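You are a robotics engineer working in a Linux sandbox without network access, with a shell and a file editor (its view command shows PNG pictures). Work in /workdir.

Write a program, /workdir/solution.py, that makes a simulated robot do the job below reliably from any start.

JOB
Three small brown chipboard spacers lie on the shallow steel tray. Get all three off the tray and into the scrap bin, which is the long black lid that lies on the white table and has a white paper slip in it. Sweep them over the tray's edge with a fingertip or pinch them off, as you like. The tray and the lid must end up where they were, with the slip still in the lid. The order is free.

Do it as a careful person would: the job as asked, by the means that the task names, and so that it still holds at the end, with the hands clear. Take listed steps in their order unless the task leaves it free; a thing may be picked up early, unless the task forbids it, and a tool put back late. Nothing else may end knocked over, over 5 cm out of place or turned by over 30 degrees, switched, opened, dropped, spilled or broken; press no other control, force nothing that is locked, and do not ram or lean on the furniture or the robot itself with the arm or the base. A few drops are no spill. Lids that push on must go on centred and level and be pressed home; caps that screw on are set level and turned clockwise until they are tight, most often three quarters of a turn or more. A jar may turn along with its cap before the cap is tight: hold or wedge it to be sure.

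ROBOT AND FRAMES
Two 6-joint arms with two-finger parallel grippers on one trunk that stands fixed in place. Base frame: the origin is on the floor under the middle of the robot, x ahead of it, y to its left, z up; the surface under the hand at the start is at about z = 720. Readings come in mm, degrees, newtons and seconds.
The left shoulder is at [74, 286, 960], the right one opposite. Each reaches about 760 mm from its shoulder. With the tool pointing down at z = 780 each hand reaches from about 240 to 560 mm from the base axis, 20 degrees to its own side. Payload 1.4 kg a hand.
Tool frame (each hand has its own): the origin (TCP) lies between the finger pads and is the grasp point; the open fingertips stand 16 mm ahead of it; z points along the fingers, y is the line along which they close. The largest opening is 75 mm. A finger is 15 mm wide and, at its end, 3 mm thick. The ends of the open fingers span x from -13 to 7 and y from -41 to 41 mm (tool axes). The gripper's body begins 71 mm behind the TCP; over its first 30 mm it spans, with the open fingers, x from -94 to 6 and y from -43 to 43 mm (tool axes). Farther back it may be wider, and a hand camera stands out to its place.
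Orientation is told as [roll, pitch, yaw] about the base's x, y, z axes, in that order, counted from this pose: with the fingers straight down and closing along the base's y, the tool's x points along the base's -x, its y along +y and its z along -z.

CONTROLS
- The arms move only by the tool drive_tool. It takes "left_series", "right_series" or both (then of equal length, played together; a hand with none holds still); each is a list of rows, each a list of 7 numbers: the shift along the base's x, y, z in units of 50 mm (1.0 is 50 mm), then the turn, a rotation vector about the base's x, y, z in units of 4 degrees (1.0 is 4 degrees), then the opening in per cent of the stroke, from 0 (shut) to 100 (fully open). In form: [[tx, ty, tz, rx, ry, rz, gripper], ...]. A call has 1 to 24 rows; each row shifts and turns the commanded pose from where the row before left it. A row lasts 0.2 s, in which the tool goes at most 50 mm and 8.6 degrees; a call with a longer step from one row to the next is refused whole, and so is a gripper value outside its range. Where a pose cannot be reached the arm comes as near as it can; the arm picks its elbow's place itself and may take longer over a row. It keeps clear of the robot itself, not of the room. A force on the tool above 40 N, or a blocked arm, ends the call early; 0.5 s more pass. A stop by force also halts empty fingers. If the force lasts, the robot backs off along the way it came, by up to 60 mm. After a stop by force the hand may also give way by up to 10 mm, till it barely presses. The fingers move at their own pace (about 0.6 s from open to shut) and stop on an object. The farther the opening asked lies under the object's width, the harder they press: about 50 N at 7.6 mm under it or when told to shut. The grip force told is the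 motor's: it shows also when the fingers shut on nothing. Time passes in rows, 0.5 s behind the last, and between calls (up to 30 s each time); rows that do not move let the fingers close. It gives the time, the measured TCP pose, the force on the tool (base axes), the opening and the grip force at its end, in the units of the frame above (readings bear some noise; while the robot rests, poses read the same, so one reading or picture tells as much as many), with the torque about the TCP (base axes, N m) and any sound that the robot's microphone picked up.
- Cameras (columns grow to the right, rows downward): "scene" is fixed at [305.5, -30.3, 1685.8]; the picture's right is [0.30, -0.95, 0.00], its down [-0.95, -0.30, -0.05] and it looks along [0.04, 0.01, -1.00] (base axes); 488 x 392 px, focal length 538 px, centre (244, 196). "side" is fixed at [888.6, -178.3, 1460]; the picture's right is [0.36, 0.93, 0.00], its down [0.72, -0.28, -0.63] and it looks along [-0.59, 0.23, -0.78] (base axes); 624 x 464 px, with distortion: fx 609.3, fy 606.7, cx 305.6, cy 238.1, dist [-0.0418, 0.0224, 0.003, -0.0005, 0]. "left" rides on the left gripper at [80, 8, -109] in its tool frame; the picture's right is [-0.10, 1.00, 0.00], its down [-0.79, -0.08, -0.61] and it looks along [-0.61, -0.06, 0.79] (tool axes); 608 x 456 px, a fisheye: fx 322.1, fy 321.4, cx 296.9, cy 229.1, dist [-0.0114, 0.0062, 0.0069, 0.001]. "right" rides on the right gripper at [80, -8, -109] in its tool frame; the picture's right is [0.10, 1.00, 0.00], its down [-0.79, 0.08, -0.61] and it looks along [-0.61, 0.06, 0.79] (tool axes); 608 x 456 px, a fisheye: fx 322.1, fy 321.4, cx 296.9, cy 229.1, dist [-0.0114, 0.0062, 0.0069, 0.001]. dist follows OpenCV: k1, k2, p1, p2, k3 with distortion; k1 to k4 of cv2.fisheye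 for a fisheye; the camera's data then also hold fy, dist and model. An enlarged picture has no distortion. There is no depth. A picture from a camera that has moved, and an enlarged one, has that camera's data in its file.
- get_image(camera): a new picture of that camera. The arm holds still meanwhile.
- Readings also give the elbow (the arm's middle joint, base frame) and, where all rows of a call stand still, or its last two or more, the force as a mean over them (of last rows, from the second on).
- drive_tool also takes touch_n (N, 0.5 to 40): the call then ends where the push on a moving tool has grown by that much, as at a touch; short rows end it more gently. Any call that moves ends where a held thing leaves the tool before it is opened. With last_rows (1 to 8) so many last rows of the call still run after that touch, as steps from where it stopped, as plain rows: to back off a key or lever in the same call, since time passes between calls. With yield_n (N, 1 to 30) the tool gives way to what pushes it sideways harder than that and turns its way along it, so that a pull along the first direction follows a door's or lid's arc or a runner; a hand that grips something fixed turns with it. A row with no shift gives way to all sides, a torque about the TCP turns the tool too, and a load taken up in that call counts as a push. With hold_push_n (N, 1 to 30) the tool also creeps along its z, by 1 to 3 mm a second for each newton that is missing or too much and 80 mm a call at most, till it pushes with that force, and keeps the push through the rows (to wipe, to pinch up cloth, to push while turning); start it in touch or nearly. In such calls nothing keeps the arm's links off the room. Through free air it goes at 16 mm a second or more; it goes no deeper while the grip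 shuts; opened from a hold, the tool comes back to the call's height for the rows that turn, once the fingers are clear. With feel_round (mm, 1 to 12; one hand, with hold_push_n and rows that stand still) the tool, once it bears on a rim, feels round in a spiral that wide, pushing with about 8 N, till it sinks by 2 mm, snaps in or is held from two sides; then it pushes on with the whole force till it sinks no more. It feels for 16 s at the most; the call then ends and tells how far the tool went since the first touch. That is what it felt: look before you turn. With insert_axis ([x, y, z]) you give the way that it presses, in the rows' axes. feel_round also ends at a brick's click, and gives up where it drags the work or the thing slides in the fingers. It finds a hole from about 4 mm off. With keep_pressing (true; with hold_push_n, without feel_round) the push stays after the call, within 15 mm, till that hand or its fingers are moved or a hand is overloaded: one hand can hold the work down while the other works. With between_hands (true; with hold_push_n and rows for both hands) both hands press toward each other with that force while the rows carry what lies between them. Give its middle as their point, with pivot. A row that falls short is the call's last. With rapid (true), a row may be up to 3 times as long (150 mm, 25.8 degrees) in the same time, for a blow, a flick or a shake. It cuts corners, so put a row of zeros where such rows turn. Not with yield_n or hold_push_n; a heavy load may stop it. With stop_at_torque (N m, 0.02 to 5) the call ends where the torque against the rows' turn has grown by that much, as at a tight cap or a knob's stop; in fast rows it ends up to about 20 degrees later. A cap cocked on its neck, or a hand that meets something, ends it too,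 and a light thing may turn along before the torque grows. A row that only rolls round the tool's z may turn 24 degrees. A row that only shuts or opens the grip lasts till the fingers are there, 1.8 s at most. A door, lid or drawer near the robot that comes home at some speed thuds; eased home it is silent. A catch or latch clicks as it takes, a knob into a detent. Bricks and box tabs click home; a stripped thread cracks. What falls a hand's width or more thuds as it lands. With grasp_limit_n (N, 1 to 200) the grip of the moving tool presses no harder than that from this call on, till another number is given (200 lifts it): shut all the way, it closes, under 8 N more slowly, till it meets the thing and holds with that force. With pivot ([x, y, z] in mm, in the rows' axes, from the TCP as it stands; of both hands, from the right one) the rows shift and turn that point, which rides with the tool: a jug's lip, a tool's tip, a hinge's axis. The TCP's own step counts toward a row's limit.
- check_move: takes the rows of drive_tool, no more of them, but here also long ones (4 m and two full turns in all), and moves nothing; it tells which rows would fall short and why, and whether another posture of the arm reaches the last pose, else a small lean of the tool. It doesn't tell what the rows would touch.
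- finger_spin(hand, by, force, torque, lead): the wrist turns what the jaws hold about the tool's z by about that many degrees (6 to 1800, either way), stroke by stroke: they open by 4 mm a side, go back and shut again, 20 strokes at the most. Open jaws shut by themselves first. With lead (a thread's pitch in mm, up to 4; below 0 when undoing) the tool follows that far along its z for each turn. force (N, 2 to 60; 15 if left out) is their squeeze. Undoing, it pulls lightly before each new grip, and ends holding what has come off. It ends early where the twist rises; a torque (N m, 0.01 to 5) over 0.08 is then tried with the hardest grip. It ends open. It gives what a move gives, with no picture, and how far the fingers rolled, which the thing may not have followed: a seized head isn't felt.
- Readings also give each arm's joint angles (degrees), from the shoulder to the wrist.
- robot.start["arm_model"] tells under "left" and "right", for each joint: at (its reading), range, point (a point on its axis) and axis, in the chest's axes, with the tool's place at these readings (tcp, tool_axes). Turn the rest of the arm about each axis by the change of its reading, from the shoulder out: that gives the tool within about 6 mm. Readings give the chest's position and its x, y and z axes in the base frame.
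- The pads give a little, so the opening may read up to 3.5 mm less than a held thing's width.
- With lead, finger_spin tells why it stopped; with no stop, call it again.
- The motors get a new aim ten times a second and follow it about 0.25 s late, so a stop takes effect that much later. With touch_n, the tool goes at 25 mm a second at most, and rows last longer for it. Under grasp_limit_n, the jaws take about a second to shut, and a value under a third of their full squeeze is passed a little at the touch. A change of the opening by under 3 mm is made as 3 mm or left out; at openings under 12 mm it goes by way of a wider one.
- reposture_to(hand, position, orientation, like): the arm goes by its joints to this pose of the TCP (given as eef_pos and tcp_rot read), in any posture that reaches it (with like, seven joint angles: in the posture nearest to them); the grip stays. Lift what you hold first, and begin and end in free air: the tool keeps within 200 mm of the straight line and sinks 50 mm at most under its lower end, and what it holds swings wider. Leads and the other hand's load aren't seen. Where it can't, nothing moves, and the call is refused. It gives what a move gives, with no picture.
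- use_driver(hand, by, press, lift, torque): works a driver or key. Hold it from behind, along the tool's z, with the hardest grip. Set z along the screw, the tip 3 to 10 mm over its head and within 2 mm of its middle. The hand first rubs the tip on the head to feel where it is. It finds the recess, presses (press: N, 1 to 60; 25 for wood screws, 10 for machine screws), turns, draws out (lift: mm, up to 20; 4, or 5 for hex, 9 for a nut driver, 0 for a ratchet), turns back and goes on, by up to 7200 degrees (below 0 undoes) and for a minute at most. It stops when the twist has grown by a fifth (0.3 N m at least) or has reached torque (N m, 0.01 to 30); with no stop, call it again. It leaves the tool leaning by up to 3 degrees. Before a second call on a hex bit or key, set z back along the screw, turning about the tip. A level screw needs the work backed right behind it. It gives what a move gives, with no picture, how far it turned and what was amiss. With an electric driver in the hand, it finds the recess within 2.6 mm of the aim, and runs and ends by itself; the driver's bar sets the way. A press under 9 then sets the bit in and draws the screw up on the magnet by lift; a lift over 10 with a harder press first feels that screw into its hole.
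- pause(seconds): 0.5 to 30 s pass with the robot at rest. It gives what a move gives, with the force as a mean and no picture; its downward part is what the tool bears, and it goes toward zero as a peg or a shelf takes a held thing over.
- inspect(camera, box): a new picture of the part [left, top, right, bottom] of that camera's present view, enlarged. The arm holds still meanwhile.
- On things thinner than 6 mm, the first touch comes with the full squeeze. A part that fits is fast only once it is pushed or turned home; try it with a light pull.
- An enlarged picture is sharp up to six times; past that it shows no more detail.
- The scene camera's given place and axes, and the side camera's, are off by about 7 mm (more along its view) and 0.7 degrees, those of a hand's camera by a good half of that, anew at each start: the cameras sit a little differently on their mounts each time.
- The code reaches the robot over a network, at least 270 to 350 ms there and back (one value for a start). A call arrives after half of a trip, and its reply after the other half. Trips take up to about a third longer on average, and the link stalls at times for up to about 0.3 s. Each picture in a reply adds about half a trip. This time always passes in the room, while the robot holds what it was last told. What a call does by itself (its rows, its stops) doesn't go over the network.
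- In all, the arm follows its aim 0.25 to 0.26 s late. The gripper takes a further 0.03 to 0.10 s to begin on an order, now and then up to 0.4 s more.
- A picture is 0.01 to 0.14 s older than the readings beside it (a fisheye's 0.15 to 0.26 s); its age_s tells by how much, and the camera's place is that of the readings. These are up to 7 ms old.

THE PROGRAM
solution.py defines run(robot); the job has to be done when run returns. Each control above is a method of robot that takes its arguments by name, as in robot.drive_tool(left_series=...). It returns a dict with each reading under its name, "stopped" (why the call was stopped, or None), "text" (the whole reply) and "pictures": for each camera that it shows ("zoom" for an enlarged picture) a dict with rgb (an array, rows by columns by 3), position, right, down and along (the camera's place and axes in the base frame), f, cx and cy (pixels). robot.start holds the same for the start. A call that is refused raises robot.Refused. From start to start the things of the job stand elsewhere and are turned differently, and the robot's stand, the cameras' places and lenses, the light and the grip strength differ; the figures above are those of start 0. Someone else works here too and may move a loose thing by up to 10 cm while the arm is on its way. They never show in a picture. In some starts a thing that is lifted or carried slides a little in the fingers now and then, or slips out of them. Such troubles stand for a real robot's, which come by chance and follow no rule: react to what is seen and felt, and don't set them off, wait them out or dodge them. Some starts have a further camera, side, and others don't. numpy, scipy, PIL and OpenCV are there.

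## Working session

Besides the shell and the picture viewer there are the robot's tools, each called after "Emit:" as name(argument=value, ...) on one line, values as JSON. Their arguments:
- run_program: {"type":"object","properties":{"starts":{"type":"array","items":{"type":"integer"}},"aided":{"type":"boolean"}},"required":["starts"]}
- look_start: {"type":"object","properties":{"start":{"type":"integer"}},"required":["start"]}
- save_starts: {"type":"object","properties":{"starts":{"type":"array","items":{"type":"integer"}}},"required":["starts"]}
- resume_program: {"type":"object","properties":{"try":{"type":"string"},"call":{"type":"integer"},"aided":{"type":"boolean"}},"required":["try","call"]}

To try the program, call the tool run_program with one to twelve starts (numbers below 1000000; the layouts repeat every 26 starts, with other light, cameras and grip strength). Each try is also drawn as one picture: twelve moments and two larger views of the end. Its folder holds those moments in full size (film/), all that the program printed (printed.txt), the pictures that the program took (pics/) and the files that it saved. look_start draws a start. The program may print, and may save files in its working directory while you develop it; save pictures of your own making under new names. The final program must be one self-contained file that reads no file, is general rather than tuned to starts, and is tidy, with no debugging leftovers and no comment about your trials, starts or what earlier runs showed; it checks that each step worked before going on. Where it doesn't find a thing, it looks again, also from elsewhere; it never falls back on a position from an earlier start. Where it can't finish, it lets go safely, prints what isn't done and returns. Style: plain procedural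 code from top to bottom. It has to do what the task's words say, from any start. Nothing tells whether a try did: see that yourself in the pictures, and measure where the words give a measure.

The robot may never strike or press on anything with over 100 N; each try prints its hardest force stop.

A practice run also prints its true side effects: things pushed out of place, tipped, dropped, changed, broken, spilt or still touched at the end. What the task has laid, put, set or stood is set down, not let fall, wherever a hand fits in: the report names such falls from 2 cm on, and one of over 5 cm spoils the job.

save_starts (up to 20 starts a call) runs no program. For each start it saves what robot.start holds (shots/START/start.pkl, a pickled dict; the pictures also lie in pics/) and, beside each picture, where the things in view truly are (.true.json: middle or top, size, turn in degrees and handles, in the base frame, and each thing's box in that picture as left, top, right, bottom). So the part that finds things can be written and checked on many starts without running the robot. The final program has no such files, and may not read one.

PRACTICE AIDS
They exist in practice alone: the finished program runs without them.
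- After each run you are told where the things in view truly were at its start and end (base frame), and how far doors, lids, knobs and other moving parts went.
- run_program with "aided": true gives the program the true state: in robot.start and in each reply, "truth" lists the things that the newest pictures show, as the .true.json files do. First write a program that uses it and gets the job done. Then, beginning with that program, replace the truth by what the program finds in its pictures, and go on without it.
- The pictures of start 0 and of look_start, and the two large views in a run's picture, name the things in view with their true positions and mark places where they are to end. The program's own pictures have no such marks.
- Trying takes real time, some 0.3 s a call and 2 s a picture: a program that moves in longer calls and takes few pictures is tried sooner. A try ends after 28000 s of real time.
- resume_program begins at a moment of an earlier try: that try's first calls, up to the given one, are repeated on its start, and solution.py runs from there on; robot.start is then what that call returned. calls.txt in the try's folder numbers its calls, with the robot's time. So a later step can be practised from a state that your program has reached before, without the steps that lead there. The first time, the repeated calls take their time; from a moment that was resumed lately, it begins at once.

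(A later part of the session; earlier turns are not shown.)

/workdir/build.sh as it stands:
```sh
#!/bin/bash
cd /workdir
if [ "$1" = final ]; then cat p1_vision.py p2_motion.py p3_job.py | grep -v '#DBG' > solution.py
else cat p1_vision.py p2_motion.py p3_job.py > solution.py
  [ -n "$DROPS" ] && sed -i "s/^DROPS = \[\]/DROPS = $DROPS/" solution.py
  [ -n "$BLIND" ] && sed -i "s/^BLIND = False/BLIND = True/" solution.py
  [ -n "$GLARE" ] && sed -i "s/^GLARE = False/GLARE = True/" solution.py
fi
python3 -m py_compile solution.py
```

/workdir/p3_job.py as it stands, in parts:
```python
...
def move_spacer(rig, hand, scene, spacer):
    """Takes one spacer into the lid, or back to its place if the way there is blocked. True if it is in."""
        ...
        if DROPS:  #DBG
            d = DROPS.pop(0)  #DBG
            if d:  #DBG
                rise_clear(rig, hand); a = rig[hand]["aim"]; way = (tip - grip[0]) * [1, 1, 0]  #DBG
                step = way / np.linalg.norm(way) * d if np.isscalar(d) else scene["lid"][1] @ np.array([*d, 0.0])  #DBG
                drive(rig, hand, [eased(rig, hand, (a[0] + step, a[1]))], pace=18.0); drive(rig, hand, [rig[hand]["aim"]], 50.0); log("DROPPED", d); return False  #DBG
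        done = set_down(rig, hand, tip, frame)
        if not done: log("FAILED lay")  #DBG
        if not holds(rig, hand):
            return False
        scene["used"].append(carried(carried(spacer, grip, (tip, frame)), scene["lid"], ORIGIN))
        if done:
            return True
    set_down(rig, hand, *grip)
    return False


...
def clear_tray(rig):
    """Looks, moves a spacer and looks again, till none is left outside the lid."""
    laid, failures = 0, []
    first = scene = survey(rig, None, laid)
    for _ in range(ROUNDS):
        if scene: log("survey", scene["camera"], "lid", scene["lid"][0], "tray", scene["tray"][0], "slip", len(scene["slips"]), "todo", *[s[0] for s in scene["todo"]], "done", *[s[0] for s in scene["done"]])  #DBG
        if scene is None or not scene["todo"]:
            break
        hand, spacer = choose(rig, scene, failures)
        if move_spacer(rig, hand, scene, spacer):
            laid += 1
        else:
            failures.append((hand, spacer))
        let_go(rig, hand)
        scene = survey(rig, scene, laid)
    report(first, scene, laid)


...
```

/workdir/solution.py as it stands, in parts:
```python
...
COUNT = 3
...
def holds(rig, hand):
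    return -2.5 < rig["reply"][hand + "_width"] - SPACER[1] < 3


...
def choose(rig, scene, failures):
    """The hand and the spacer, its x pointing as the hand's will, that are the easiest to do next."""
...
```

View /workdir/runs/025_start70003/film.png

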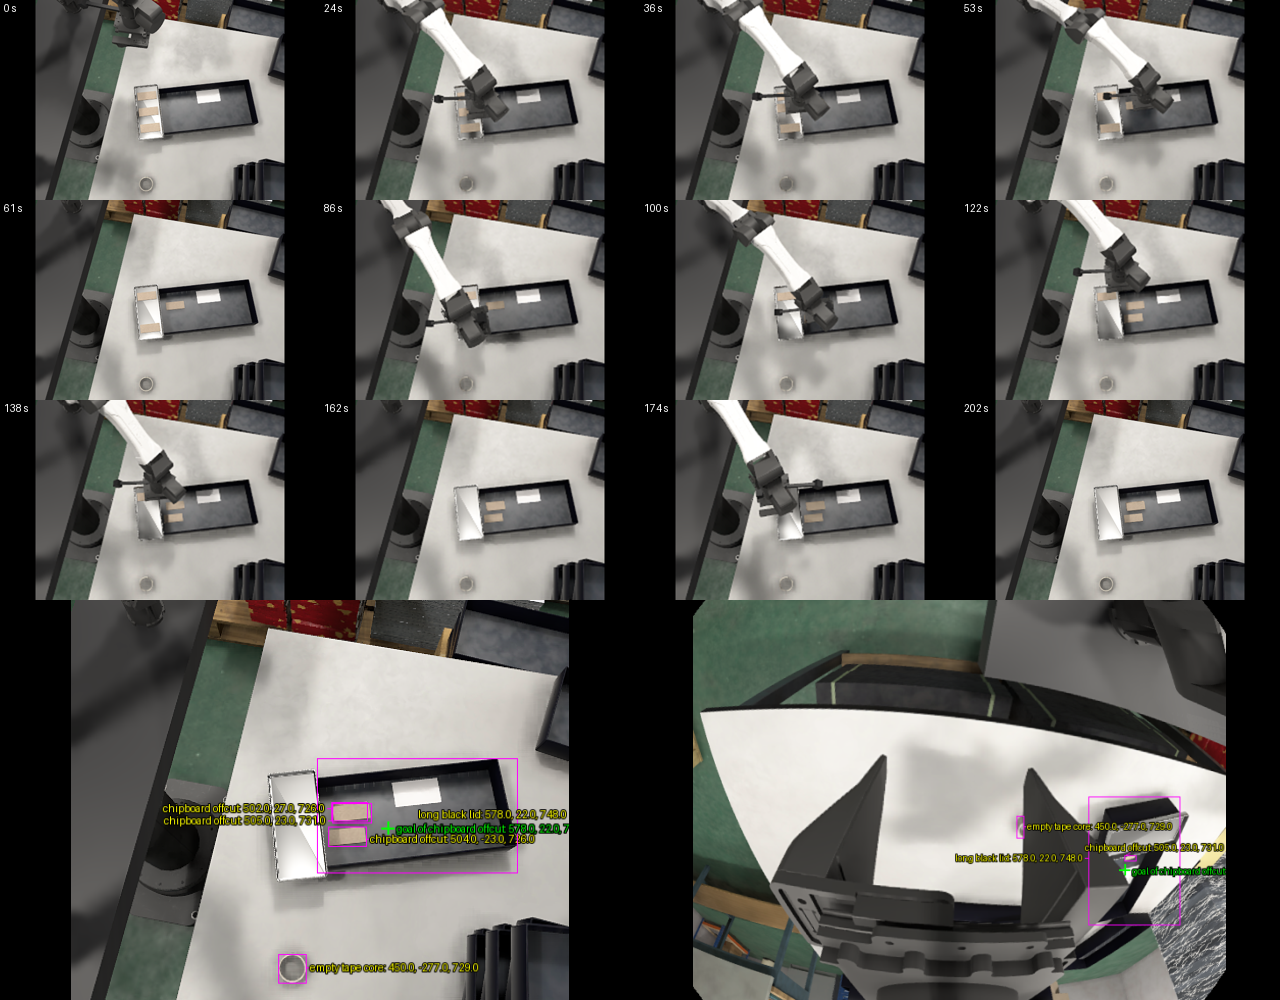

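```bash
cd /workdir && ls runs/025_start70003 runs/025_start70003/film runs/025_start70003/pics; cut -c1-200 runs/025_start70003/calls.txt | head -110; cat mont.py
```

```text
runs/025_start70003:
calls.txt
film
film.png
pics
printed.txt
solution.py

runs/025_start70003/film:
00_0s.png
01_24s.png
02_36s.png
03_53s.png
04_61s.png
05_86s.png
06_100s.png
07_122s.png
08_138s.png
09_162s.png
10_174s.png
11_202s.png

runs/025_start70003/pics:
000_left.json
000_left.png
000_right.json
000_right.png
000_scene.json
000_scene.png
000_side.json
000_side.png
003_scene.json
003_scene.png
004_zoom.json
004_zoom.png
008_zoom.json
008_zoom.png
009_zoom.json
009_zoom.png
010_left.json
010_left.png
014_zoom.json
014_zoom.png
041_scene.json
041_scene.png
042_zoom.json
042_zoom.png
046_zoom.json
046_zoom.png
047_zoom.json
047_zoom.png
048_left.json
048_left.png
052_zoom.json
052_zoom.png
071_scene.json
071_scene.png
072_zoom.json
072_zoom.png
077_zoom.json
077_zoom.png
078_zoom.json
078_zoom.png
079_left.json
079_left.png
083_zoom.json
083_zoom.png
105_scene.json
105_scene.png
106_zoom.json
106_zoom.png
107_side.json
107_side.png
108_zoom.json
108_zoom.png
113_left.json
113_left.png
114_zoom.json
114_zoom.png
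119_left.json
119_left.png
120_zoom.json
120_zoom.png
125_right.json
125_right.png
126_zoom.json
126_zoom.png
1 3.4 s drive_tool
2 4.6 s drive_tool
3 4.9 s get_image
4 7.7 s inspect
5 18.4 s drive_tool
6 19.7 s pause
7 20.1 s inspect
8 20.8 s inspect
9 21.4 s get_image
10 23.9 s drive_tool
11 25.4 s pause
12 25.7 s inspect
13 28.1 s drive_tool
14 29.4 s drive_tool
15 30.4 s drive_tool
16 33.2 s drive_tool
17 36.2 s drive_tool
18 38.5 s drive_tool
19 40.4 s drive_tool
20 42.1 s drive_tool
21 44.0 s drive_tool
22 45.3 s drive_tool
23 46.8 s drive_tool
24 47.9 s drive_tool
25 49.0 s drive_tool
26 50.0 s drive_tool
27 51.1 s drive_tool
28 52.2 s drive_tool
29 53.3 s drive_tool
30 54.6 s drive_tool
31 57.3 s drive_tool
32 61.1 s drive_tool
33 61.5 s get_image
34 64.0 s inspect
35 75.0 s drive_tool
36 76.4 s pause
37 76.7 s inspect
38 77.4 s inspect
39 78.0 s get_image
40 80.8 s drive_tool
41 82.3 s pause
42 82.7 s inspect
43 85.0 s drive_tool
44 86.2 s drive_tool
45 87.3 s drive_tool
46 90.1 s drive_tool
47 93.3 s drive_tool
48 95.5 s drive_tool
49 97.7 s drive_tool
50 100.2 s drive_tool
51 101.2 s drive_tool
52 102.3 s drive_tool
53 103.3 s drive_tool
54 105.0 s drive_tool
55 107.6 s drive_tool
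56 111.4 s drive_tool
57 111.8 s get_image
58 114.5 s inspect
59 122.1 s drive_tool
60 123.4 s pause
61 124.9 s pause
62 125.3 s inspect
63 126.0 s inspect
64 126.5 s get_image
65 129.2 s drive_tool
66 130.6 s pause
67 131.0 s inspect
68 133.3 s drive_tool
69 134.6 s drive_tool
70 135.7 s drive_tool
71 137.8 s drive_tool
72 140.8 s drive_tool
73 143.1 s drive_tool
74 145.2 s drive_tool
75 146.7 s drive_tool
76 148.3 s drive_tool
77 149.6 s drive_tool
78 150.7 s drive_tool
79 151.8 s drive_tool
80 152.9 s drive_tool
81 154.1 s drive_tool
82 155.4 s drive_tool
83 158.2 s drive_tool
84 161.8 s drive_tool
85 162.2 s get_image
86 164.6 s inspect
87 165.2 s get_image
88 167.9 s inspect
89 173.9 s drive_tool
90 175.3 s pause
91 176.6 s pause
92 177.0 s get_image
93 177.7 s inspect
94 183.6 s drive_tool
95 184.9 s drive_tool
96 186.3 s pause
97 186.6 s get_image
98 187.2 s inspect
99 191.2 s drive_tool
100 195.7 s drive_tool
101 197.1 s pause
102 197.5 s get_image
103 198.1 s inspect
104 201.9 s drive_tool
import sys,cv2,numpy as np
ims=[]
H=int(sys.argv[1])
for a in sys.argv[3:]:
    r,n=a.split('/')
    im=cv2.imread(f'runs/{r}/pics/{n}.png')
    im=cv2.resize(im,(int(im.shape[1]*H/im.shape[0]),H),interpolation=cv2.INTER_AREA)
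    cv2.putText(im,a.replace('_start',':'),(4,14),0,0.45,(0,255,255),1)
    ims.append(im)
n=int(sys.argv[2])
rows=[np.hstack(ims[k:k+n]) for k in range(0,len(ims),n)]
W=max(r.shape[1] for r in rows)
cv2.imwrite('view/a.png',np.vstack([np.pad(r,((0,0),(0,W-r.shape[1]),(0,0))) for r in rows]))
```

```bash
cd /workdir && cp solution.py final_v1.py && ./build.sh && echo OK && grep -n '^DROPS' solution.py
```

```text
OK
41:DROPS = []  #DBG
```

Emit:
run_program(starts=[70003], aided=true)

```text
start 70003: the program ran to its end; ended at 174 s after 99 calls; force stops 0; side effects: none; picture: runs/026_start70003/film.png
truly, at the start (base frame, mm): chipboard offcut middle [429.0, -87.0, 782.0], turned 107.0 degrees; long black lid middle [578.0, 22.0, 748.0], turned 107.0 degrees; chipboard offcut middle [411.0, -29.0, 782.0], turned 107.0 degrees; chipboard offcut middle [393.0, 28.0, 782.0], turned 107.0 degrees; steel glue dish middle [411.0, -29.0, 783.0], turned 17.0 degrees; empty tape core middle [450.0, -277.0, 729.0], turned 90.0 degrees; white paper slip middle [623.0, 89.0, 725.0], its own corners [[673.0, 78.0, 724.0], [659.0, 126.0, 724.0], [573.0, 100.0, 724.0], [587.0, 52.0, 724.0]], 100% lying open
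truly, at the end (base frame, mm): chipboard offcut middle [519.0, -18.0, 726.0], turned 107.0 degrees; long black lid middle [578.0, 22.0, 748.0], turned 107.0 degrees; chipboard offcut middle [503.0, 26.0, 726.0], turned 106.0 degrees; chipboard offcut middle [489.0, 23.0, 731.0], turned 107.0 degrees; empty tape core middle [450.0, -277.0, 729.0], turned 90.0 degrees
All spacers are in the lid.
```

```bash
cd /workdir && grep -v '^      ' runs/026_start70003/log.txt | cut -c1-220
```

```text
mount left [ 0.  -3.   4.5]
mount right [-2.2  2.8  1. ]
   TRUTH core[450,-277,729]/90 lid[578,22,748]/107 offcut[393,28,782]/107 offcut[411,-29,782]/107 offcut[429,-87,782]/107
   lid/tray [579.1  40.1 776. ] 0.74 0.76 2.0
   lid/tray [530.4 509.9 776. ] 0.47 0.5 0.0
   on tray 3 [True, True, True] [799, 799, 801]
survey scene lid [579.1  40.1 776. ] tray [408.5 -17.9 790. ] slip 1 todo [425.3 -72.8 784. ] [407.7 -14.1 784. ] [390.   44.6 784. ] done
   option left [407.7 -14.1 784. ] 17 8.0
   option right [407.7 -14.1 784. ] 17 8.0
   option right [425.3 -72.8 784. ] 17 16.0
   found [406.9 -32.9 786.9] error [ 2.6 -1.3  0.8]
   sighted [408.4 -30.4 784. ] off [  0.7 -16.3   0. ] tilt [ 2.6 -1.3  0.8] rise -2.0
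   TRUTH core[450,-277,729]/90 dish[411,-29,783]/17 lid[578,22,748]/107 offcut[393,28,782]/107 offcut[411,-29,782]/107 offcut[429,-87,782]/107 slip[623,89,725]/0
   again: tray [4.  0.6] 0.95
   grip plan 0.0 0.0 [-0.  0.  0.] 54.0
   off [ 0.5 -0.3  0. ] 18.3 twist [-0.3 -0.6  0.2]
   touch 0.0
   lay plan 13.4 [503.9  26.2 728.9] [-72.   24.  -47.1] [ 2.3 -7.7  0. ]
   lower 40 [ 2.6 -1.  11.5]
   lower 12 [ 2.9 -1.4  2.4]
   laid -4.3 [ 4.3 -1.9 -4.3]
   let go at 1.7
   TRUTH core[450,-277,729]/90 lid[578,22,748]/107 offcut[393,27,782]/107 offcut[428,-87,782]/107 offcut[503,26,726]/107
   lid/tray [579.2  39.5 776. ] 0.72 0.76 2.3333333333333335
   on tray 3 [True, True] [799, 800]
survey scene lid [579.2  39.5 776. ] tray [409.7 -17.6 790. ] slip 1 todo [425.  -73.3 784. ] [389.7  44.1 784. ] done [501.2  41.5 728. ]
   option right [425.  -73.3 784. ] 17 16.0
   option left [389.7  44.1 784. ] 17 17.2
   option left [425.  -73.3 784. ] 17 18.6
   option right [389.7  44.1 784. ] 17 27.4
   found [427.7 -84.2 783.1] error [-0.1  0.2  1. ]
   sighted [427.7 -84.2 784. ] off [  2.7 -10.9   0. ] tilt [-0.1  0.2  1. ] rise 0.9
   TRUTH core[450,-277,729]/90 dish[411,-30,783]/17 lid[578,22,748]/107 offcut[393,27,782]/107 offcut[428,-87,782]/107 offcut[503,26,726]/107 slip[623,89,725]/0
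   again: tray [4.  0.6] 0.89
   grip plan 8.0 0.0 [0. 0. 0.] 46.0
   off [-0.6  5.8  0. ] 19.5 twist [ 0.2 -0.   0.6]
   off [ 1.9  0.1 -0. ] 17.9 twist [-0.  -0.1 -0.1]
   touch 0.8
   lay plan 14.6 [519.7 -15.  733.6] [-72.  -24.  -42.4] [  4.6 -15.3  -0. ]
   lower 40 [2.1 1.9 1.2]
   lower 12 [3.  2.6 3.6]
   laid -4.9 [ 5.8  4.3 -4.9]
   let go at 0.7
   TRUTH core[450,-277,729]/90 lid[578,22,748]/107 offcut[393,27,782]/107 offcut[503,26,726]/107 offcut[519,-18,726]/107
   lid/tray [579.1  40.1 776. ] 0.74 0.77 2.0
   on tray 3 [True] [800]
survey scene lid [579.1  40.1 776. ] tray [407.3 -18.3 790. ] slip 1 todo [389.2  44.  784. ] done [517.1  -1.9 728. ] [501.1  42.1 728. ]
   option left [389.2  44.  784. ] 16 19.0
   option right [389.2  44.  784. ] 16 20.6
   found [390.3  26.2 783.6] error [-0.1  0.3  0. ]
   sighted [390.1  26.1 784. ] off [  0.9 -17.9   0. ] tilt [ 2.5 -1.   0.8] rise -1.7
   TRUTH core[450,-277,729]/90 dish[410,-30,783]/17 lid[578,22,748]/107 offcut[393,27,782]/107 offcut[503,26,726]/107 offcut[519,-18,726]/107 slip[623,89,725]/0
   again: tray [4.  0.6] 0.97
   grip plan 19.0 0.0 [-0.  0.  0.] 42.0
   off [ 0.1 -0.7 -0. ] 19.5 twist [ 0.  -0.   0.3]
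   touch -0.2
   lay plan 42.3 [492.6  21.1 728.9] [-84.   24.  -47.1] [ 2.3 -7.7 -0. ]
   lower 40 [ 1.2 -0.4  3.2]
   lower 12 [ 1.4 -0.  -1.2]
   laid 2.2 [ 2.4 -0.6  2.2]
   let go at 1.8
   TRUTH core[450,-277,729]/90 lid[578,22,748]/107 offcut[489,23,731]/107 offcut[503,26,726]/106 offcut[519,-18,726]/107
   lid/tray [579.1  40.1 776. ] 0.74 0.75 1.6666666666666667
   lid/tray [530.4 509.8 776. ] 0.47 0.5 0.0
   on tray 2 [] []
survey scene lid [579.1  40.1 776. ] tray [407.6 -19.5 790. ] slip 1 todo done [517.1  -1.9 728. ] [487.1  40.1 728. ]
```

```bash
cd /workdir && python3 - <<'E'
import cv2,numpy as np
ims=[cv2.imread(f'runs/025_start70003/film/{n}.png') for n in ('02_36s','03_53s','04_61s','08_138s')]
print(ims[0].shape)
ims=[cv2.resize(i[100:300,150:460],None,fx=2,fy=2,interpolation=cv2.INTER_CUBIC) for i in ims]
cv2.imwrite('view/a.png',np.vstack([np.hstack(ims[:2]),np.hstack(ims[2:])]))
E
```

```text
(400, 640, 3)
```

View /workdir/view/a.png

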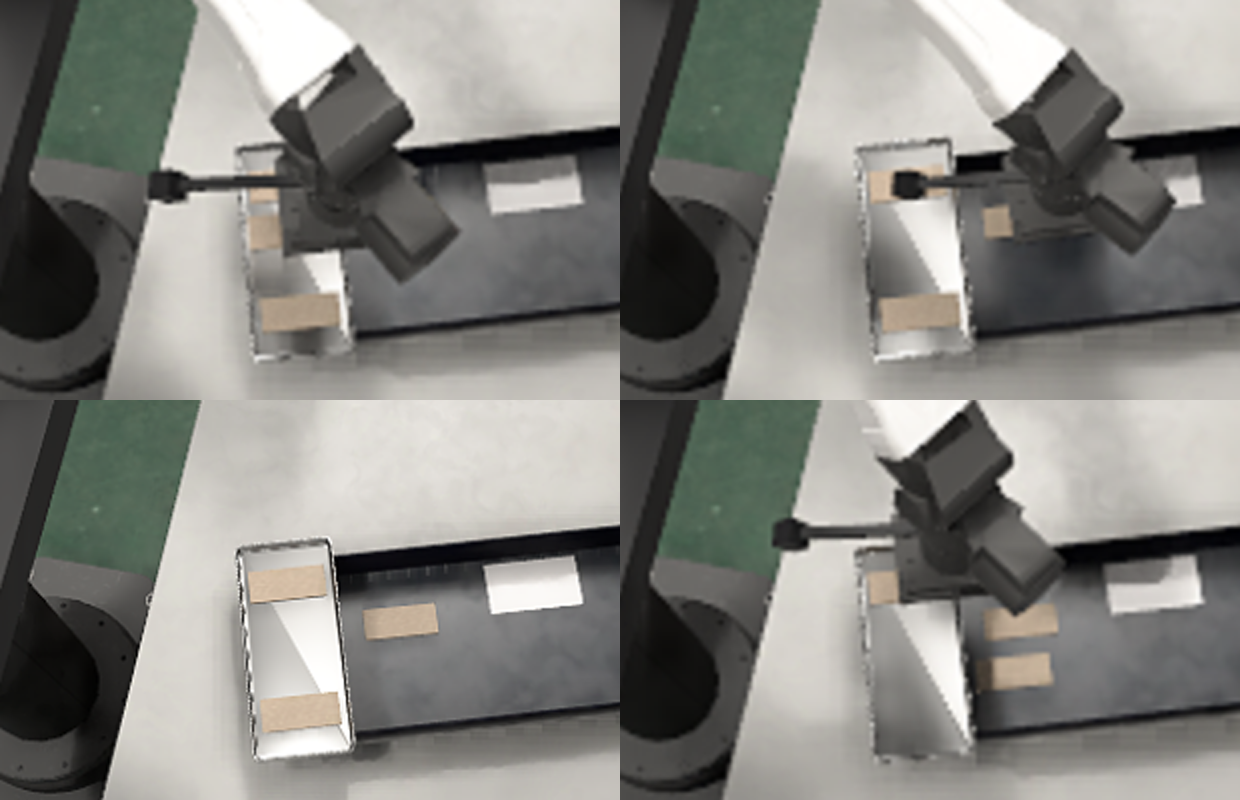

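```bash
cd /workdir && python3 - <<'E'
s=open('p3_job.py').read()
s=s.replace('''        if not holds(rig, hand):
            return False
        scene["used"]''','''        if not holds(rig, hand):
            print("A spacer has slipped out of the fingers.")
            return False
        scene["used"]''')
s=s.replace('''        hand, spacer = choose(rig, scene, failures)
        if move_spacer(rig, hand, scene, spacer):
            laid += 1
        else:
            failures.append((hand, spacer))
''','''        laid = max(laid, min(len(scene["done"]), COUNT - len(scene["todo"])))
        hand, spacer = choose(rig, scene, failures)
        if move_spacer(rig, hand, scene, spacer):
            laid += 1
        else:
            print("That move didn't work: looking again.")
            failures.append((hand, spacer))
''')
open('p3_job.py','w').write(s)
E
./build.sh final && echo OK && diff final_v1.py solution.py; python3 - <<'E'
import ast,collections
src=open('/workdir/solution.py').read()
t=ast.parse(src)
names=collections.Counter(n.id for n in ast.walk(t) if isinstance(n,ast.Name) and isinstance(n.ctx,ast.Load))
for n in t.body:
    if isinstance(n,ast.FunctionDef):
        if names[n.name]==0: print('unused fn',n.name)
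        loads={x.id for x in ast.walk(n) if isinstance(x,ast.Name) and isinstance(x.ctx,ast.Load)}
        stores={x.id for x in ast.walk(n) if isinstance(x,ast.Name) and isinstance(x.ctx,ast.Store)}|{a.arg for a in n.args.args}
        u=stores-loads-{'_'}
        if u: print(n.name,'unused',u)
    if isinstance(n,ast.Assign):
        for x in ast.walk(n):
            if isinstance(x,ast.Name) and isinstance(x.ctx,ast.Store) and names[x.id]==0: print('unused const',x.id)
E
python3 -c "print([(s,s%26) for s in range(70013,70040)])"
```

```text
OK
901a902
>             print("A spacer has slipped out of the fingers.")
936a938
>         laid = max(laid, min(len(scene["done"]), COUNT - len(scene["todo"])))
940a943
>             print("That move didn't work: looking again.")
unused fn run
[(70013, 21), (70014, 22), (70015, 23), (70016, 24), (70017, 25), (70018, 0), (70019, 1), (70020, 2), (70021, 3), (70022, 4), (70023, 5), (70024, 6), (70025, 7), (70026, 8), (70027, 9), (70028, 10), (70029, 11), (70030, 12), (70031, 13), (70032, 14), (70033, 15), (70034, 16), (70035, 17), (70036, 18), (70037, 19), (70038, 20), (70039, 21)]
```

Emit:
run_program(starts=[70013,70014,70015,70016,70017,70018,70019,70020,70021,70022,70023,70024], aided=false)

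```text
start 70013: the program ran to its end; ended at 163 s after 95 calls; force stops 0; side effects: none; picture: runs/027_start70013/film.png
truly, at the start (base frame, mm): chipboard offcut middle [267.0, 136.0, 782.0], turned 21.0 degrees; long black lid middle [386.0, -5.0, 748.0], turned 21.0 degrees; chipboard offcut middle [323.0, 158.0, 782.0], turned 21.0 degrees; chipboard offcut middle [378.0, 180.0, 782.0], turned 21.0 degrees; steel glue dish middle [323.0, 158.0, 783.0], turned -69.0 degrees; white paper slip middle [456.0, -45.0, 725.0], its own corners [[449.0, -96.0, 724.0], [496.0, -78.0, 724.0], [463.0, 6.0, 724.0], [416.0, -12.0, 724.0]], 100% lying open; empty tape core middle [312.0, -320.0, 729.0], turned 90.0 degrees
truly, at the end (base frame, mm): chipboard offcut middle [380.0, -18.0, 726.0], turned 22.0 degrees; long black lid middle [386.0, -5.0, 748.0], turned 21.0 degrees; chipboard offcut middle [349.0, 61.0, 726.0], turned 22.0 degrees; chipboard offcut middle [400.0, -99.0, 726.0], turned 22.0 degrees; empty tape core middle [312.0, -320.0, 729.0], turned 90.0 degrees; steel glue dish middle [327.0, 160.0, 783.0], turned -69.0 degrees
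All spacers are in the lid.

start 70014: the program ran to its end; ended at 165 s after 95 calls; force stops 0; side effects: none; picture: runs/027_start70014/film.png
truly, at the start (base frame, mm): chipboard offcut middle [273.0, 91.0, 782.0], turned 69.0 degrees; long black lid middle [458.0, 84.0, 748.0], turned 69.0 degrees; chipboard offcut middle [295.0, 147.0, 782.0], turned 69.0 degrees; chipboard offcut middle [316.0, 203.0, 782.0], turned 69.0 degrees; steel glue dish middle [295.0, 147.0, 783.0], turned -21.0 degrees; empty tape core middle [353.0, -270.0, 729.0], turned 90.0 degrees; white paper slip middle [535.0, 109.0, 725.0], its own corners [[568.0, 70.0, 724.0], [586.0, 116.0, 724.0], [502.0, 148.0, 724.0], [484.0, 102.0, 724.0]], 100% lying open
truly, at the end (base frame, mm): chipboard offcut middle [461.0, 70.0, 726.0], turned 68.0 degrees; long black lid middle [458.0, 84.0, 748.0], turned 69.0 degrees; chipboard offcut middle [378.0, 88.0, 726.0], turned 69.0 degrees; chipboard offcut middle [400.0, 134.0, 726.0], turned 69.0 degrees; empty tape core middle [353.0, -270.0, 729.0], turned 90.0 degrees; steel glue dish middle [293.0, 148.0, 783.0], turned -21.0 degrees
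All spacers are in the lid.

start 70015: the program ran to its end; ended at 169 s after 95 calls; force stops 0; side effects: none; picture: runs/027_start70015/film.png
truly, at the start (base frame, mm): chipboard offcut middle [280.0, -52.0, 782.0], turned 102.0 degrees; long black lid middle [439.0, 43.0, 748.0], turned 102.0 degrees; chipboard offcut middle [268.0, 7.0, 782.0], turned 102.0 degrees; chipboard offcut middle [256.0, 66.0, 782.0], turned 102.0 degrees; steel glue dish middle [268.0, 7.0, 783.0], turned 12.0 degrees; white paper slip middle [490.0, 105.0, 725.0], its own corners [[539.0, 90.0, 724.0], [529.0, 139.0, 724.0], [441.0, 121.0, 724.0], [451.0, 72.0, 724.0]], 100% lying open; empty tape core middle [450.0, -215.0, 729.0], turned 90.0 degrees
truly, at the end (base frame, mm): chipboard offcut middle [530.0, 41.0, 726.0], turned 102.0 degrees; long black lid middle [439.0, 43.0, 748.0], turned 102.0 degrees; chipboard offcut middle [357.0, 38.0, 726.0], turned 102.0 degrees; chipboard offcut middle [444.0, 30.0, 726.0], turned 101.0 degrees
A spacer has slipped out of the fingers.
That move didn't work: looking again.
All spacers are in the lid.

start 70016: the program ran to its end; ended at 148 s after 89 calls; force stops 0; side effects: none; picture: runs/027_start70016/film.png
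truly, at the start (base frame, mm): chipboard offcut middle [265.0, 155.0, 782.0], turned 90.0 degrees; long black lid middle [440.0, 213.0, 748.0], turned 90.0 degrees; chipboard offcut middle [265.0, 215.0, 782.0], turned 90.0 degrees; chipboard offcut middle [266.0, 275.0, 782.0], turned 90.0 degrees; steel glue dish middle [265.0, 215.0, 783.0], turned 0.0 degrees; empty tape core middle [335.0, -220.0, 729.0], turned 90.0 degrees; white paper slip middle [503.0, 263.0, 725.0], its own corners [[548.0, 238.0, 724.0], [548.0, 288.0, 724.0], [458.0, 289.0, 724.0], [458.0, 239.0, 724.0]], 100% lying open
truly, at the end (base frame, mm): chipboard offcut middle [522.0, 188.0, 726.0], turned 90.0 degrees; long black lid middle [440.0, 213.0, 748.0], turned 90.0 degrees; chipboard offcut middle [354.0, 228.0, 726.0], turned 90.0 degrees; chipboard offcut middle [440.0, 202.0, 726.0], turned 89.0 degrees; steel glue dish middle [264.0, 213.0, 783.0], turned 0.0 degrees; empty tape core middle [335.0, -220.0, 729.0], turned 90.0 degrees
All spacers are in the lid.

start 70017: the program ran to its end; ended at 172 s after 94 calls; force stops 0; side effects: none; picture: runs/027_start70017/film.png
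truly, at the start (base frame, mm): chipboard offcut middle [304.0, 70.0, 782.0], turned 26.0 degrees; long black lid middle [435.0, -60.0, 748.0], turned 26.0 degrees; chipboard offcut middle [358.0, 97.0, 782.0], turned 26.0 degrees; chipboard offcut middle [412.0, 123.0, 782.0], turned 26.0 degrees; steel glue dish middle [358.0, 97.0, 783.0], turned -64.0 degrees; white paper slip middle [508.0, -94.0, 725.0], its own corners [[506.0, -145.0, 724.0], [550.0, -123.0, 724.0], [511.0, -42.0, 724.0], [466.0, -64.0, 724.0]], 100% lying open
truly, at the end (base frame, mm): chipboard offcut middle [421.0, -76.0, 726.0], turned 26.0 degrees; long black lid middle [435.0, -60.0, 748.0], turned 26.0 degrees; chipboard offcut middle [392.0, 1.0, 726.0], turned 26.0 degrees; chipboard offcut middle [461.0, -151.0, 726.0], turned 26.0 degrees; empty tape core middle [450.0, -414.0, 729.0], turned 90.0 degrees
All spacers are in the lid.

start 70018: the program ran to its end; ended at 164 s after 92 calls; force stops 0; side effects: none; picture: runs/027_start70018/film.png
truly, at the start (base frame, mm): chipboard offcut middle [545.0, -140.0, 782.0], turned -176.0 degrees; long black lid middle [473.0, 30.0, 748.0], turned -176.0 degrees; chipboard offcut middle [485.0, -144.0, 782.0], turned -176.0 degrees; chipboard offcut middle [426.0, -149.0, 782.0], turned -176.0 degrees; steel glue dish middle [485.0, -144.0, 783.0], turned 94.0 degrees; white paper slip middle [418.0, 89.0, 725.0], its own corners [[440.0, 135.0, 724.0], [390.0, 132.0, 724.0], [396.0, 42.0, 724.0], [446.0, 46.0, 724.0]], 100% lying open; empty tape core middle [450.0, -438.0, 729.0], turned 90.0 degrees
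truly, at the end (base frame, mm): chipboard offcut middle [479.0, 50.0, 726.0], turned -176.0 degrees; long black lid middle [474.0, 30.0, 748.0], turned -176.0 degrees; chipboard offcut middle [446.0, -39.0, 726.0], turned -176.0 degrees; chipboard offcut middle [499.0, -35.0, 726.0], turned -175.0 degrees; empty tape core middle [450.0, -438.0, 729.0], turned 90.0 degrees
All spacers are in the lid.

start 70019: the program ran to its end; ended at 157 s after 89 calls; force stops 0; side effects: none; picture: runs/027_start70019/film.png
truly, at the start (base frame, mm): chipboard offcut middle [356.0, 263.0, 782.0], turned 3.0 degrees; long black lid middle [425.0, 92.0, 748.0], turned 3.0 degrees; chipboard offcut middle [416.0, 266.0, 782.0], turned 3.0 degrees; chipboard offcut middle [475.0, 270.0, 782.0], turned 3.0 degrees; steel glue dish middle [416.0, 267.0, 783.0], turned -87.0 degrees; white paper slip middle [479.0, 32.0, 725.0], its own corners [[457.0, -14.0, 724.0], [506.0, -11.0, 724.0], [502.0, 79.0, 724.0], [452.0, 76.0, 724.0]], 100% lying open; empty tape core middle [355.0, -320.0, 729.0], turned 90.0 degrees
truly, at the end (base frame, mm): chipboard offcut middle [380.0, 192.0, 729.0], turned -15.0 degrees; long black lid middle [425.0, 92.0, 748.0], turned 3.0 degrees; chipboard offcut middle [408.0, 166.0, 726.0], turned 3.0 degrees; chipboard offcut middle [418.0, 87.0, 726.0], turned 3.0 degrees; empty tape core middle [355.0, -320.0, 729.0], turned 90.0 degrees; steel glue dish middle [417.0, 267.0, 783.0], turned -87.0 degrees
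A spacer has slipped out of the fingers.
That move didn't work: looking again.
All spacers are in the lid.

start 70020: the program ran to its end; ended at 161 s after 89 calls; force stops 0; side effects: none; picture: runs/027_start70020/film.png
truly, at the start (base frame, mm): chipboard offcut middle [563.0, -202.0, 782.0], turned -158.0 degrees; long black lid middle [441.0, -63.0, 748.0], turned -158.0 degrees; chipboard offcut middle [507.0, -225.0, 782.0], turned -158.0 degrees; chipboard offcut middle [452.0, -247.0, 782.0], turned -158.0 degrees; white paper slip middle [370.0, -24.0, 725.0], its own corners [[376.0, 27.0, 724.0], [330.0, 8.0, 724.0], [364.0, -75.0, 724.0], [410.0, -57.0, 724.0]], 100% lying open; steel glue dish middle [507.0, -225.0, 783.0], turned 112.0 degrees; empty tape core middle [500.0, -385.0, 729.0], turned 90.0 degrees
truly, at the end (base frame, mm): chipboard offcut middle [422.0, 29.0, 726.0], turned -158.0 degrees; long black lid middle [443.0, -62.0, 748.0], turned -158.0 degrees; chipboard offcut middle [456.0, -139.0, 726.0], turned -157.0 degrees; chipboard offcut middle [452.0, -51.0, 726.0], turned -157.0 degrees; empty tape core middle [500.0, -385.0, 729.0], turned 90.0 degrees; steel glue dish middle [510.0, -224.0, 783.0], turned 112.0 degrees
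A spacer has slipped out of the fingers.
That move didn't work: looking again.
All spacers are in the lid.

start 70021: the program ran to its end; ended at 188 s after 105 calls; force stops 0; side effects: none; picture: runs/027_start70021/film.png
truly, at the start (base frame, mm): chipboard offcut middle [318.0, 31.0, 782.0], turned 89.0 degrees; long black lid middle [494.0, 86.0, 748.0], turned 89.0 degrees; chipboard offcut middle [319.0, 91.0, 782.0], turned 89.0 degrees; chipboard offcut middle [321.0, 151.0, 782.0], turned 89.0 degrees; steel glue dish middle [319.0, 91.0, 783.0], turned -1.0 degrees; white paper slip middle [558.0, 135.0, 725.0], its own corners [[602.0, 109.0, 724.0], [603.0, 159.0, 724.0], [513.0, 161.0, 724.0], [512.0, 112.0, 724.0]], 100% lying open
truly, at the end (base frame, mm): chipboard offcut middle [417.0, 72.0, 726.0], turned 88.0 degrees; long black lid middle [494.0, 86.0, 748.0], turned 89.0 degrees; chipboard offcut middle [416.0, 117.0, 726.0], turned 89.0 degrees; chipboard offcut middle [504.0, 76.0, 726.0], turned 88.0 degrees; empty tape core middle [450.0, -366.0, 729.0], turned 90.0 degrees
That move didn't work: looking again.
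All spacers are in the lid.

start 70022: the program ran to its end; ended at 163 s after 92 calls; force stops 0; side effects: none; picture: runs/027_start70022/film.png
truly, at the start (base frame, mm): chipboard offcut middle [407.0, 59.0, 782.0], turned -20.0 degrees; long black lid middle [403.0, -126.0, 748.0], turned -20.0 degrees; chipboard offcut middle [463.0, 38.0, 782.0], turned -20.0 degrees; chipboard offcut middle [520.0, 17.0, 782.0], turned -20.0 degrees; steel glue dish middle [463.0, 38.0, 783.0], turned -110.0 degrees; white paper slip middle [429.0, -202.0, 725.0], its own corners [[390.0, -236.0, 724.0], [437.0, -253.0, 724.0], [468.0, -169.0, 724.0], [421.0, -151.0, 724.0]], 100% lying open; empty tape core middle [450.0, -413.0, 729.0], turned 90.0 degrees
truly, at the end (base frame, mm): chipboard offcut middle [432.0, -94.0, 726.0], turned -20.0 degrees; long black lid middle [403.0, -126.0, 748.0], turned -20.0 degrees; chipboard offcut middle [406.0, -47.0, 726.0], turned -20.0 degrees; chipboard offcut middle [366.0, -170.0, 726.0], turned -20.0 degrees; empty tape core middle [450.0, -413.0, 729.0], turned 90.0 degrees; white paper slip middle [429.0, -202.0, 725.0], its own corners [[390.0, -236.0, 724.0], [437.0, -253.0, 724.0], [468.0, -168.0, 724.0], [421.0, -151.0, 724.0]], 100% lying open
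All spacers are in the lid.

start 70023: the program ran to its end; ended at 155 s after 90 calls; force stops 0; side effects: none; picture: runs/027_start70023/film.png
truly, at the start (base frame, mm): chipboard offcut middle [363.0, 112.0, 782.0], turned -1.0 degrees; long black lid middle [419.0, -64.0, 748.0], turned -1.0 degrees; chipboard offcut middle [423.0, 111.0, 782.0], turned -1.0 degrees; chipboard offcut middle [483.0, 110.0, 782.0], turned -1.0 degrees; steel glue dish middle [423.0, 111.0, 783.0], turned -91.0 degrees; white paper slip middle [468.0, -127.0, 725.0], its own corners [[443.0, -172.0, 724.0], [493.0, -173.0, 724.0], [494.0, -83.0, 724.0], [444.0, -82.0, 724.0]], 100% lying open; empty tape core middle [450.0, -380.0, 729.0], turned 90.0 degrees
truly, at the end (base frame, mm): chipboard offcut middle [392.0, -60.0, 726.0], turned -1.0 degrees; long black lid middle [419.0, -64.0, 748.0], turned -1.0 degrees; chipboard offcut middle [401.0, 13.0, 726.0], turned 2.0 degrees; chipboard offcut middle [443.0, 19.0, 726.0], turned -1.0 degrees; empty tape core middle [450.0, -380.0, 729.0], turned 90.0 degrees
All spacers are in the lid.

start 70024: the program ran to its end; ended at 166 s after 99 calls; force stops 0; side effects: none; picture: runs/027_start70024/film.png
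truly, at the start (base frame, mm): chipboard offcut middle [471.0, 251.0, 782.0], turned -26.0 degrees; long black lid middle [449.0, 67.0, 748.0], turned -26.0 degrees; chipboard offcut middle [525.0, 225.0, 782.0], turned -26.0 degrees; chipboard offcut middle [579.0, 198.0, 782.0], turned -26.0 degrees; steel glue dish middle [525.0, 225.0, 783.0], turned -116.0 degrees; white paper slip middle [467.0, -11.0, 725.0], its own corners [[425.0, -41.0, 724.0], [470.0, -63.0, 724.0], [510.0, 18.0, 724.0], [465.0, 40.0, 724.0]], 100% lying open; empty tape core middle [450.0, -214.0, 729.0], turned 90.0 degrees
truly, at the end (base frame, mm): chipboard offcut middle [434.0, 57.0, 726.0], turned -25.0 degrees; long black lid middle [449.0, 67.0, 748.0], turned -26.0 degrees; chipboard offcut middle [462.0, 137.0, 726.0], turned -26.0 degrees; chipboard offcut middle [395.0, -19.0, 726.0], turned -26.0 degrees; empty tape core middle [450.0, -214.0, 729.0], turned 90.0 degrees
All spacers are in the lid.
```

```bash
cd /workdir && cat > ends.py <<'E'
import sys,glob,cv2,numpy as np
ims=[]
for d in sorted(glob.glob(f'runs/{sys.argv[1]}_start*')):
    f=sorted(glob.glob(d+'/film/*.png'))
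    a,b=(cv2.imread(x)[:,70:570] for x in (f[0],f[-1]))
    b=b.copy(); cv2.putText(b,d.split('start')[-1],(4,22),0,0.7,(0,255,255),2)
    ims.append(cv2.resize(b,None,fx=0.8,fy=0.8,interpolation=cv2.INTER_AREA))
while len(ims)%4: ims.append(np.zeros_like(ims[0]))
cv2.imwrite('view/a.png',np.vstack([np.hstack(ims[k:k+4]) for k in range(0,len(ims),4)]))
E
python3 ends.py 027
```

```text
(no output)
```

View /workdir/view/a.png

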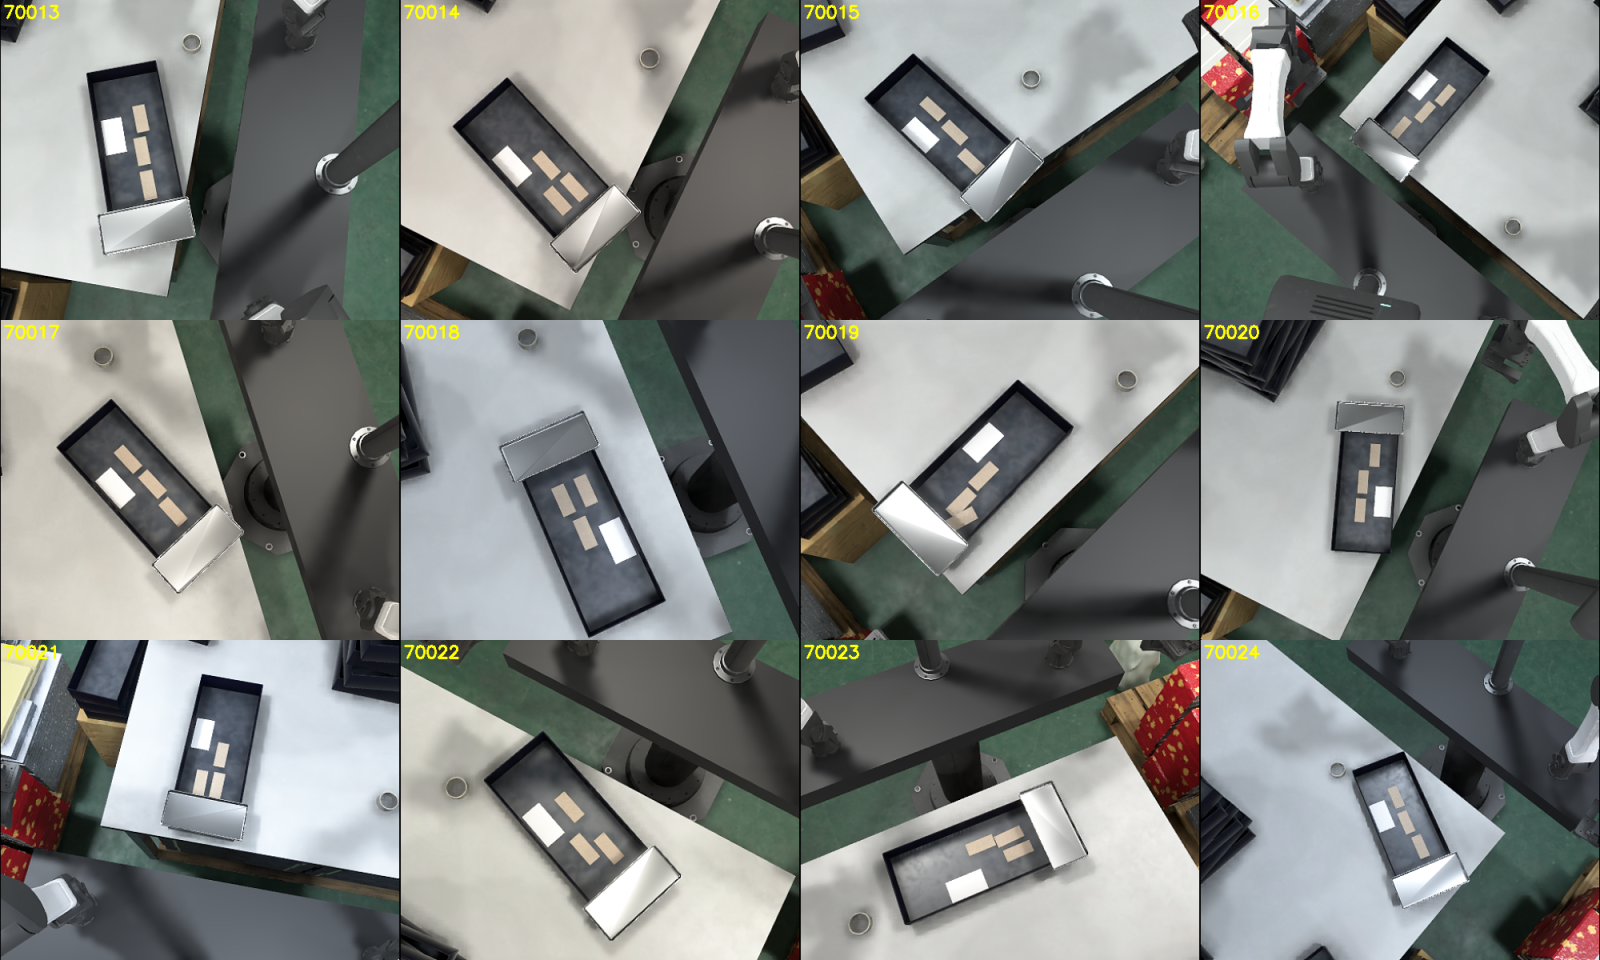

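```bash
cd /workdir && cp solution.py final_v2.py && paste -sd' ' <(awk '{printf "%s:%s:%s\n",$1,$2,substr($4,1,3)}' runs/027_start70021/calls.txt); ls runs/027_start70021/pics/*.png | xargs -n1 basename | paste -sd' '
```

```text
1:3.1:dri 2:6.4:dri 3:6.7:get 4:9.4:ins 5:17.6:dri 6:18.9:pau 7:19.3:ins 8:20.0:ins 9:20.5:get 10:22.8:dri 11:24.1:pau 12:24.6:ins 13:26.8:dri 14:28.1:dri 15:29.2:dri 16:31.9:dri 17:34.9:dri 18:37.0:dri 19:39.0:dri 20:40.8:dri 21:42.4:dri 22:43.7:dri 23:44.7:dri 24:45.7:dri 25:46.8:dri 26:47.8:dri 27:49.0:dri 28:50.2:dri 29:52.9:dri 30:56.2:dri 31:56.6:get 32:59.3:ins 33:67.5:dri 34:68.8:pau 35:70.2:pau 36:70.5:ins 37:71.1:ins 38:71.7:get 39:74.0:dri 40:75.3:pau 41:76.7:pau 42:77.1:ins 43:79.4:dri 44:80.9:pau 45:81.2:ins 46:83.5:dri 47:84.9:dri 48:85.9:dri 49:88.0:dri 50:90.9:dri 51:94.2:dri 52:96.2:dri 53:97.7:dri 54:99.6:dri 55:101.1:dri 56:102.1:dri 57:103.2:dri 58:104.2:dri 59:105.3:dri 60:106.5:dri 61:107.8:dri 62:110.5:dri 63:114.0:dri 64:114.3:get 65:117.1:ins 66:124.1:dri 67:125.5:pau 68:125.8:ins 69:126.5:ins 70:130.0:dri 71:130.3:get 72:133.1:ins 73:140.0:dri 74:141.3:pau 75:142.7:pau 76:143.0:ins 77:143.6:ins 78:144.1:get 79:146.4:dri 80:147.7:pau 81:148.0:ins 82:150.1:dri 83:151.5:pau 84:151.8:ins 85:153.9:dri 86:155.2:dri 87:156.2:dri 88:158.3:dri 89:161.3:dri 90:163.6:dri 91:165.8:dri 92:167.5:dri 93:169.2:dri 94:170.4:dri 95:171.5:dri 96:172.5:dri 97:173.6:dri 98:174.7:dri 99:175.8:dri 100:176.8:dri 101:178.1:dri 102:180.8:dri 103:184.2:dri 104:184.6:get 105:187.4:ins
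000_left.png 000_right.png 000_scene.png 000_side.png 004_scene.png 005_zoom.png 009_zoom.png 010_zoom.png 011_left.png 015_zoom.png 039_scene.png 040_zoom.png 045_zoom.png 046_zoom.png 047_left.png 052_zoom.png 056_zoom.png 081_scene.png 082_zoom.png 086_zoom.png 087_zoom.png 089_scene.png 090_zoom.png 095_zoom.png 096_zoom.png 097_left.png 101_zoom.png 104_zoom.png 128_scene.png 129_zoom.png
```

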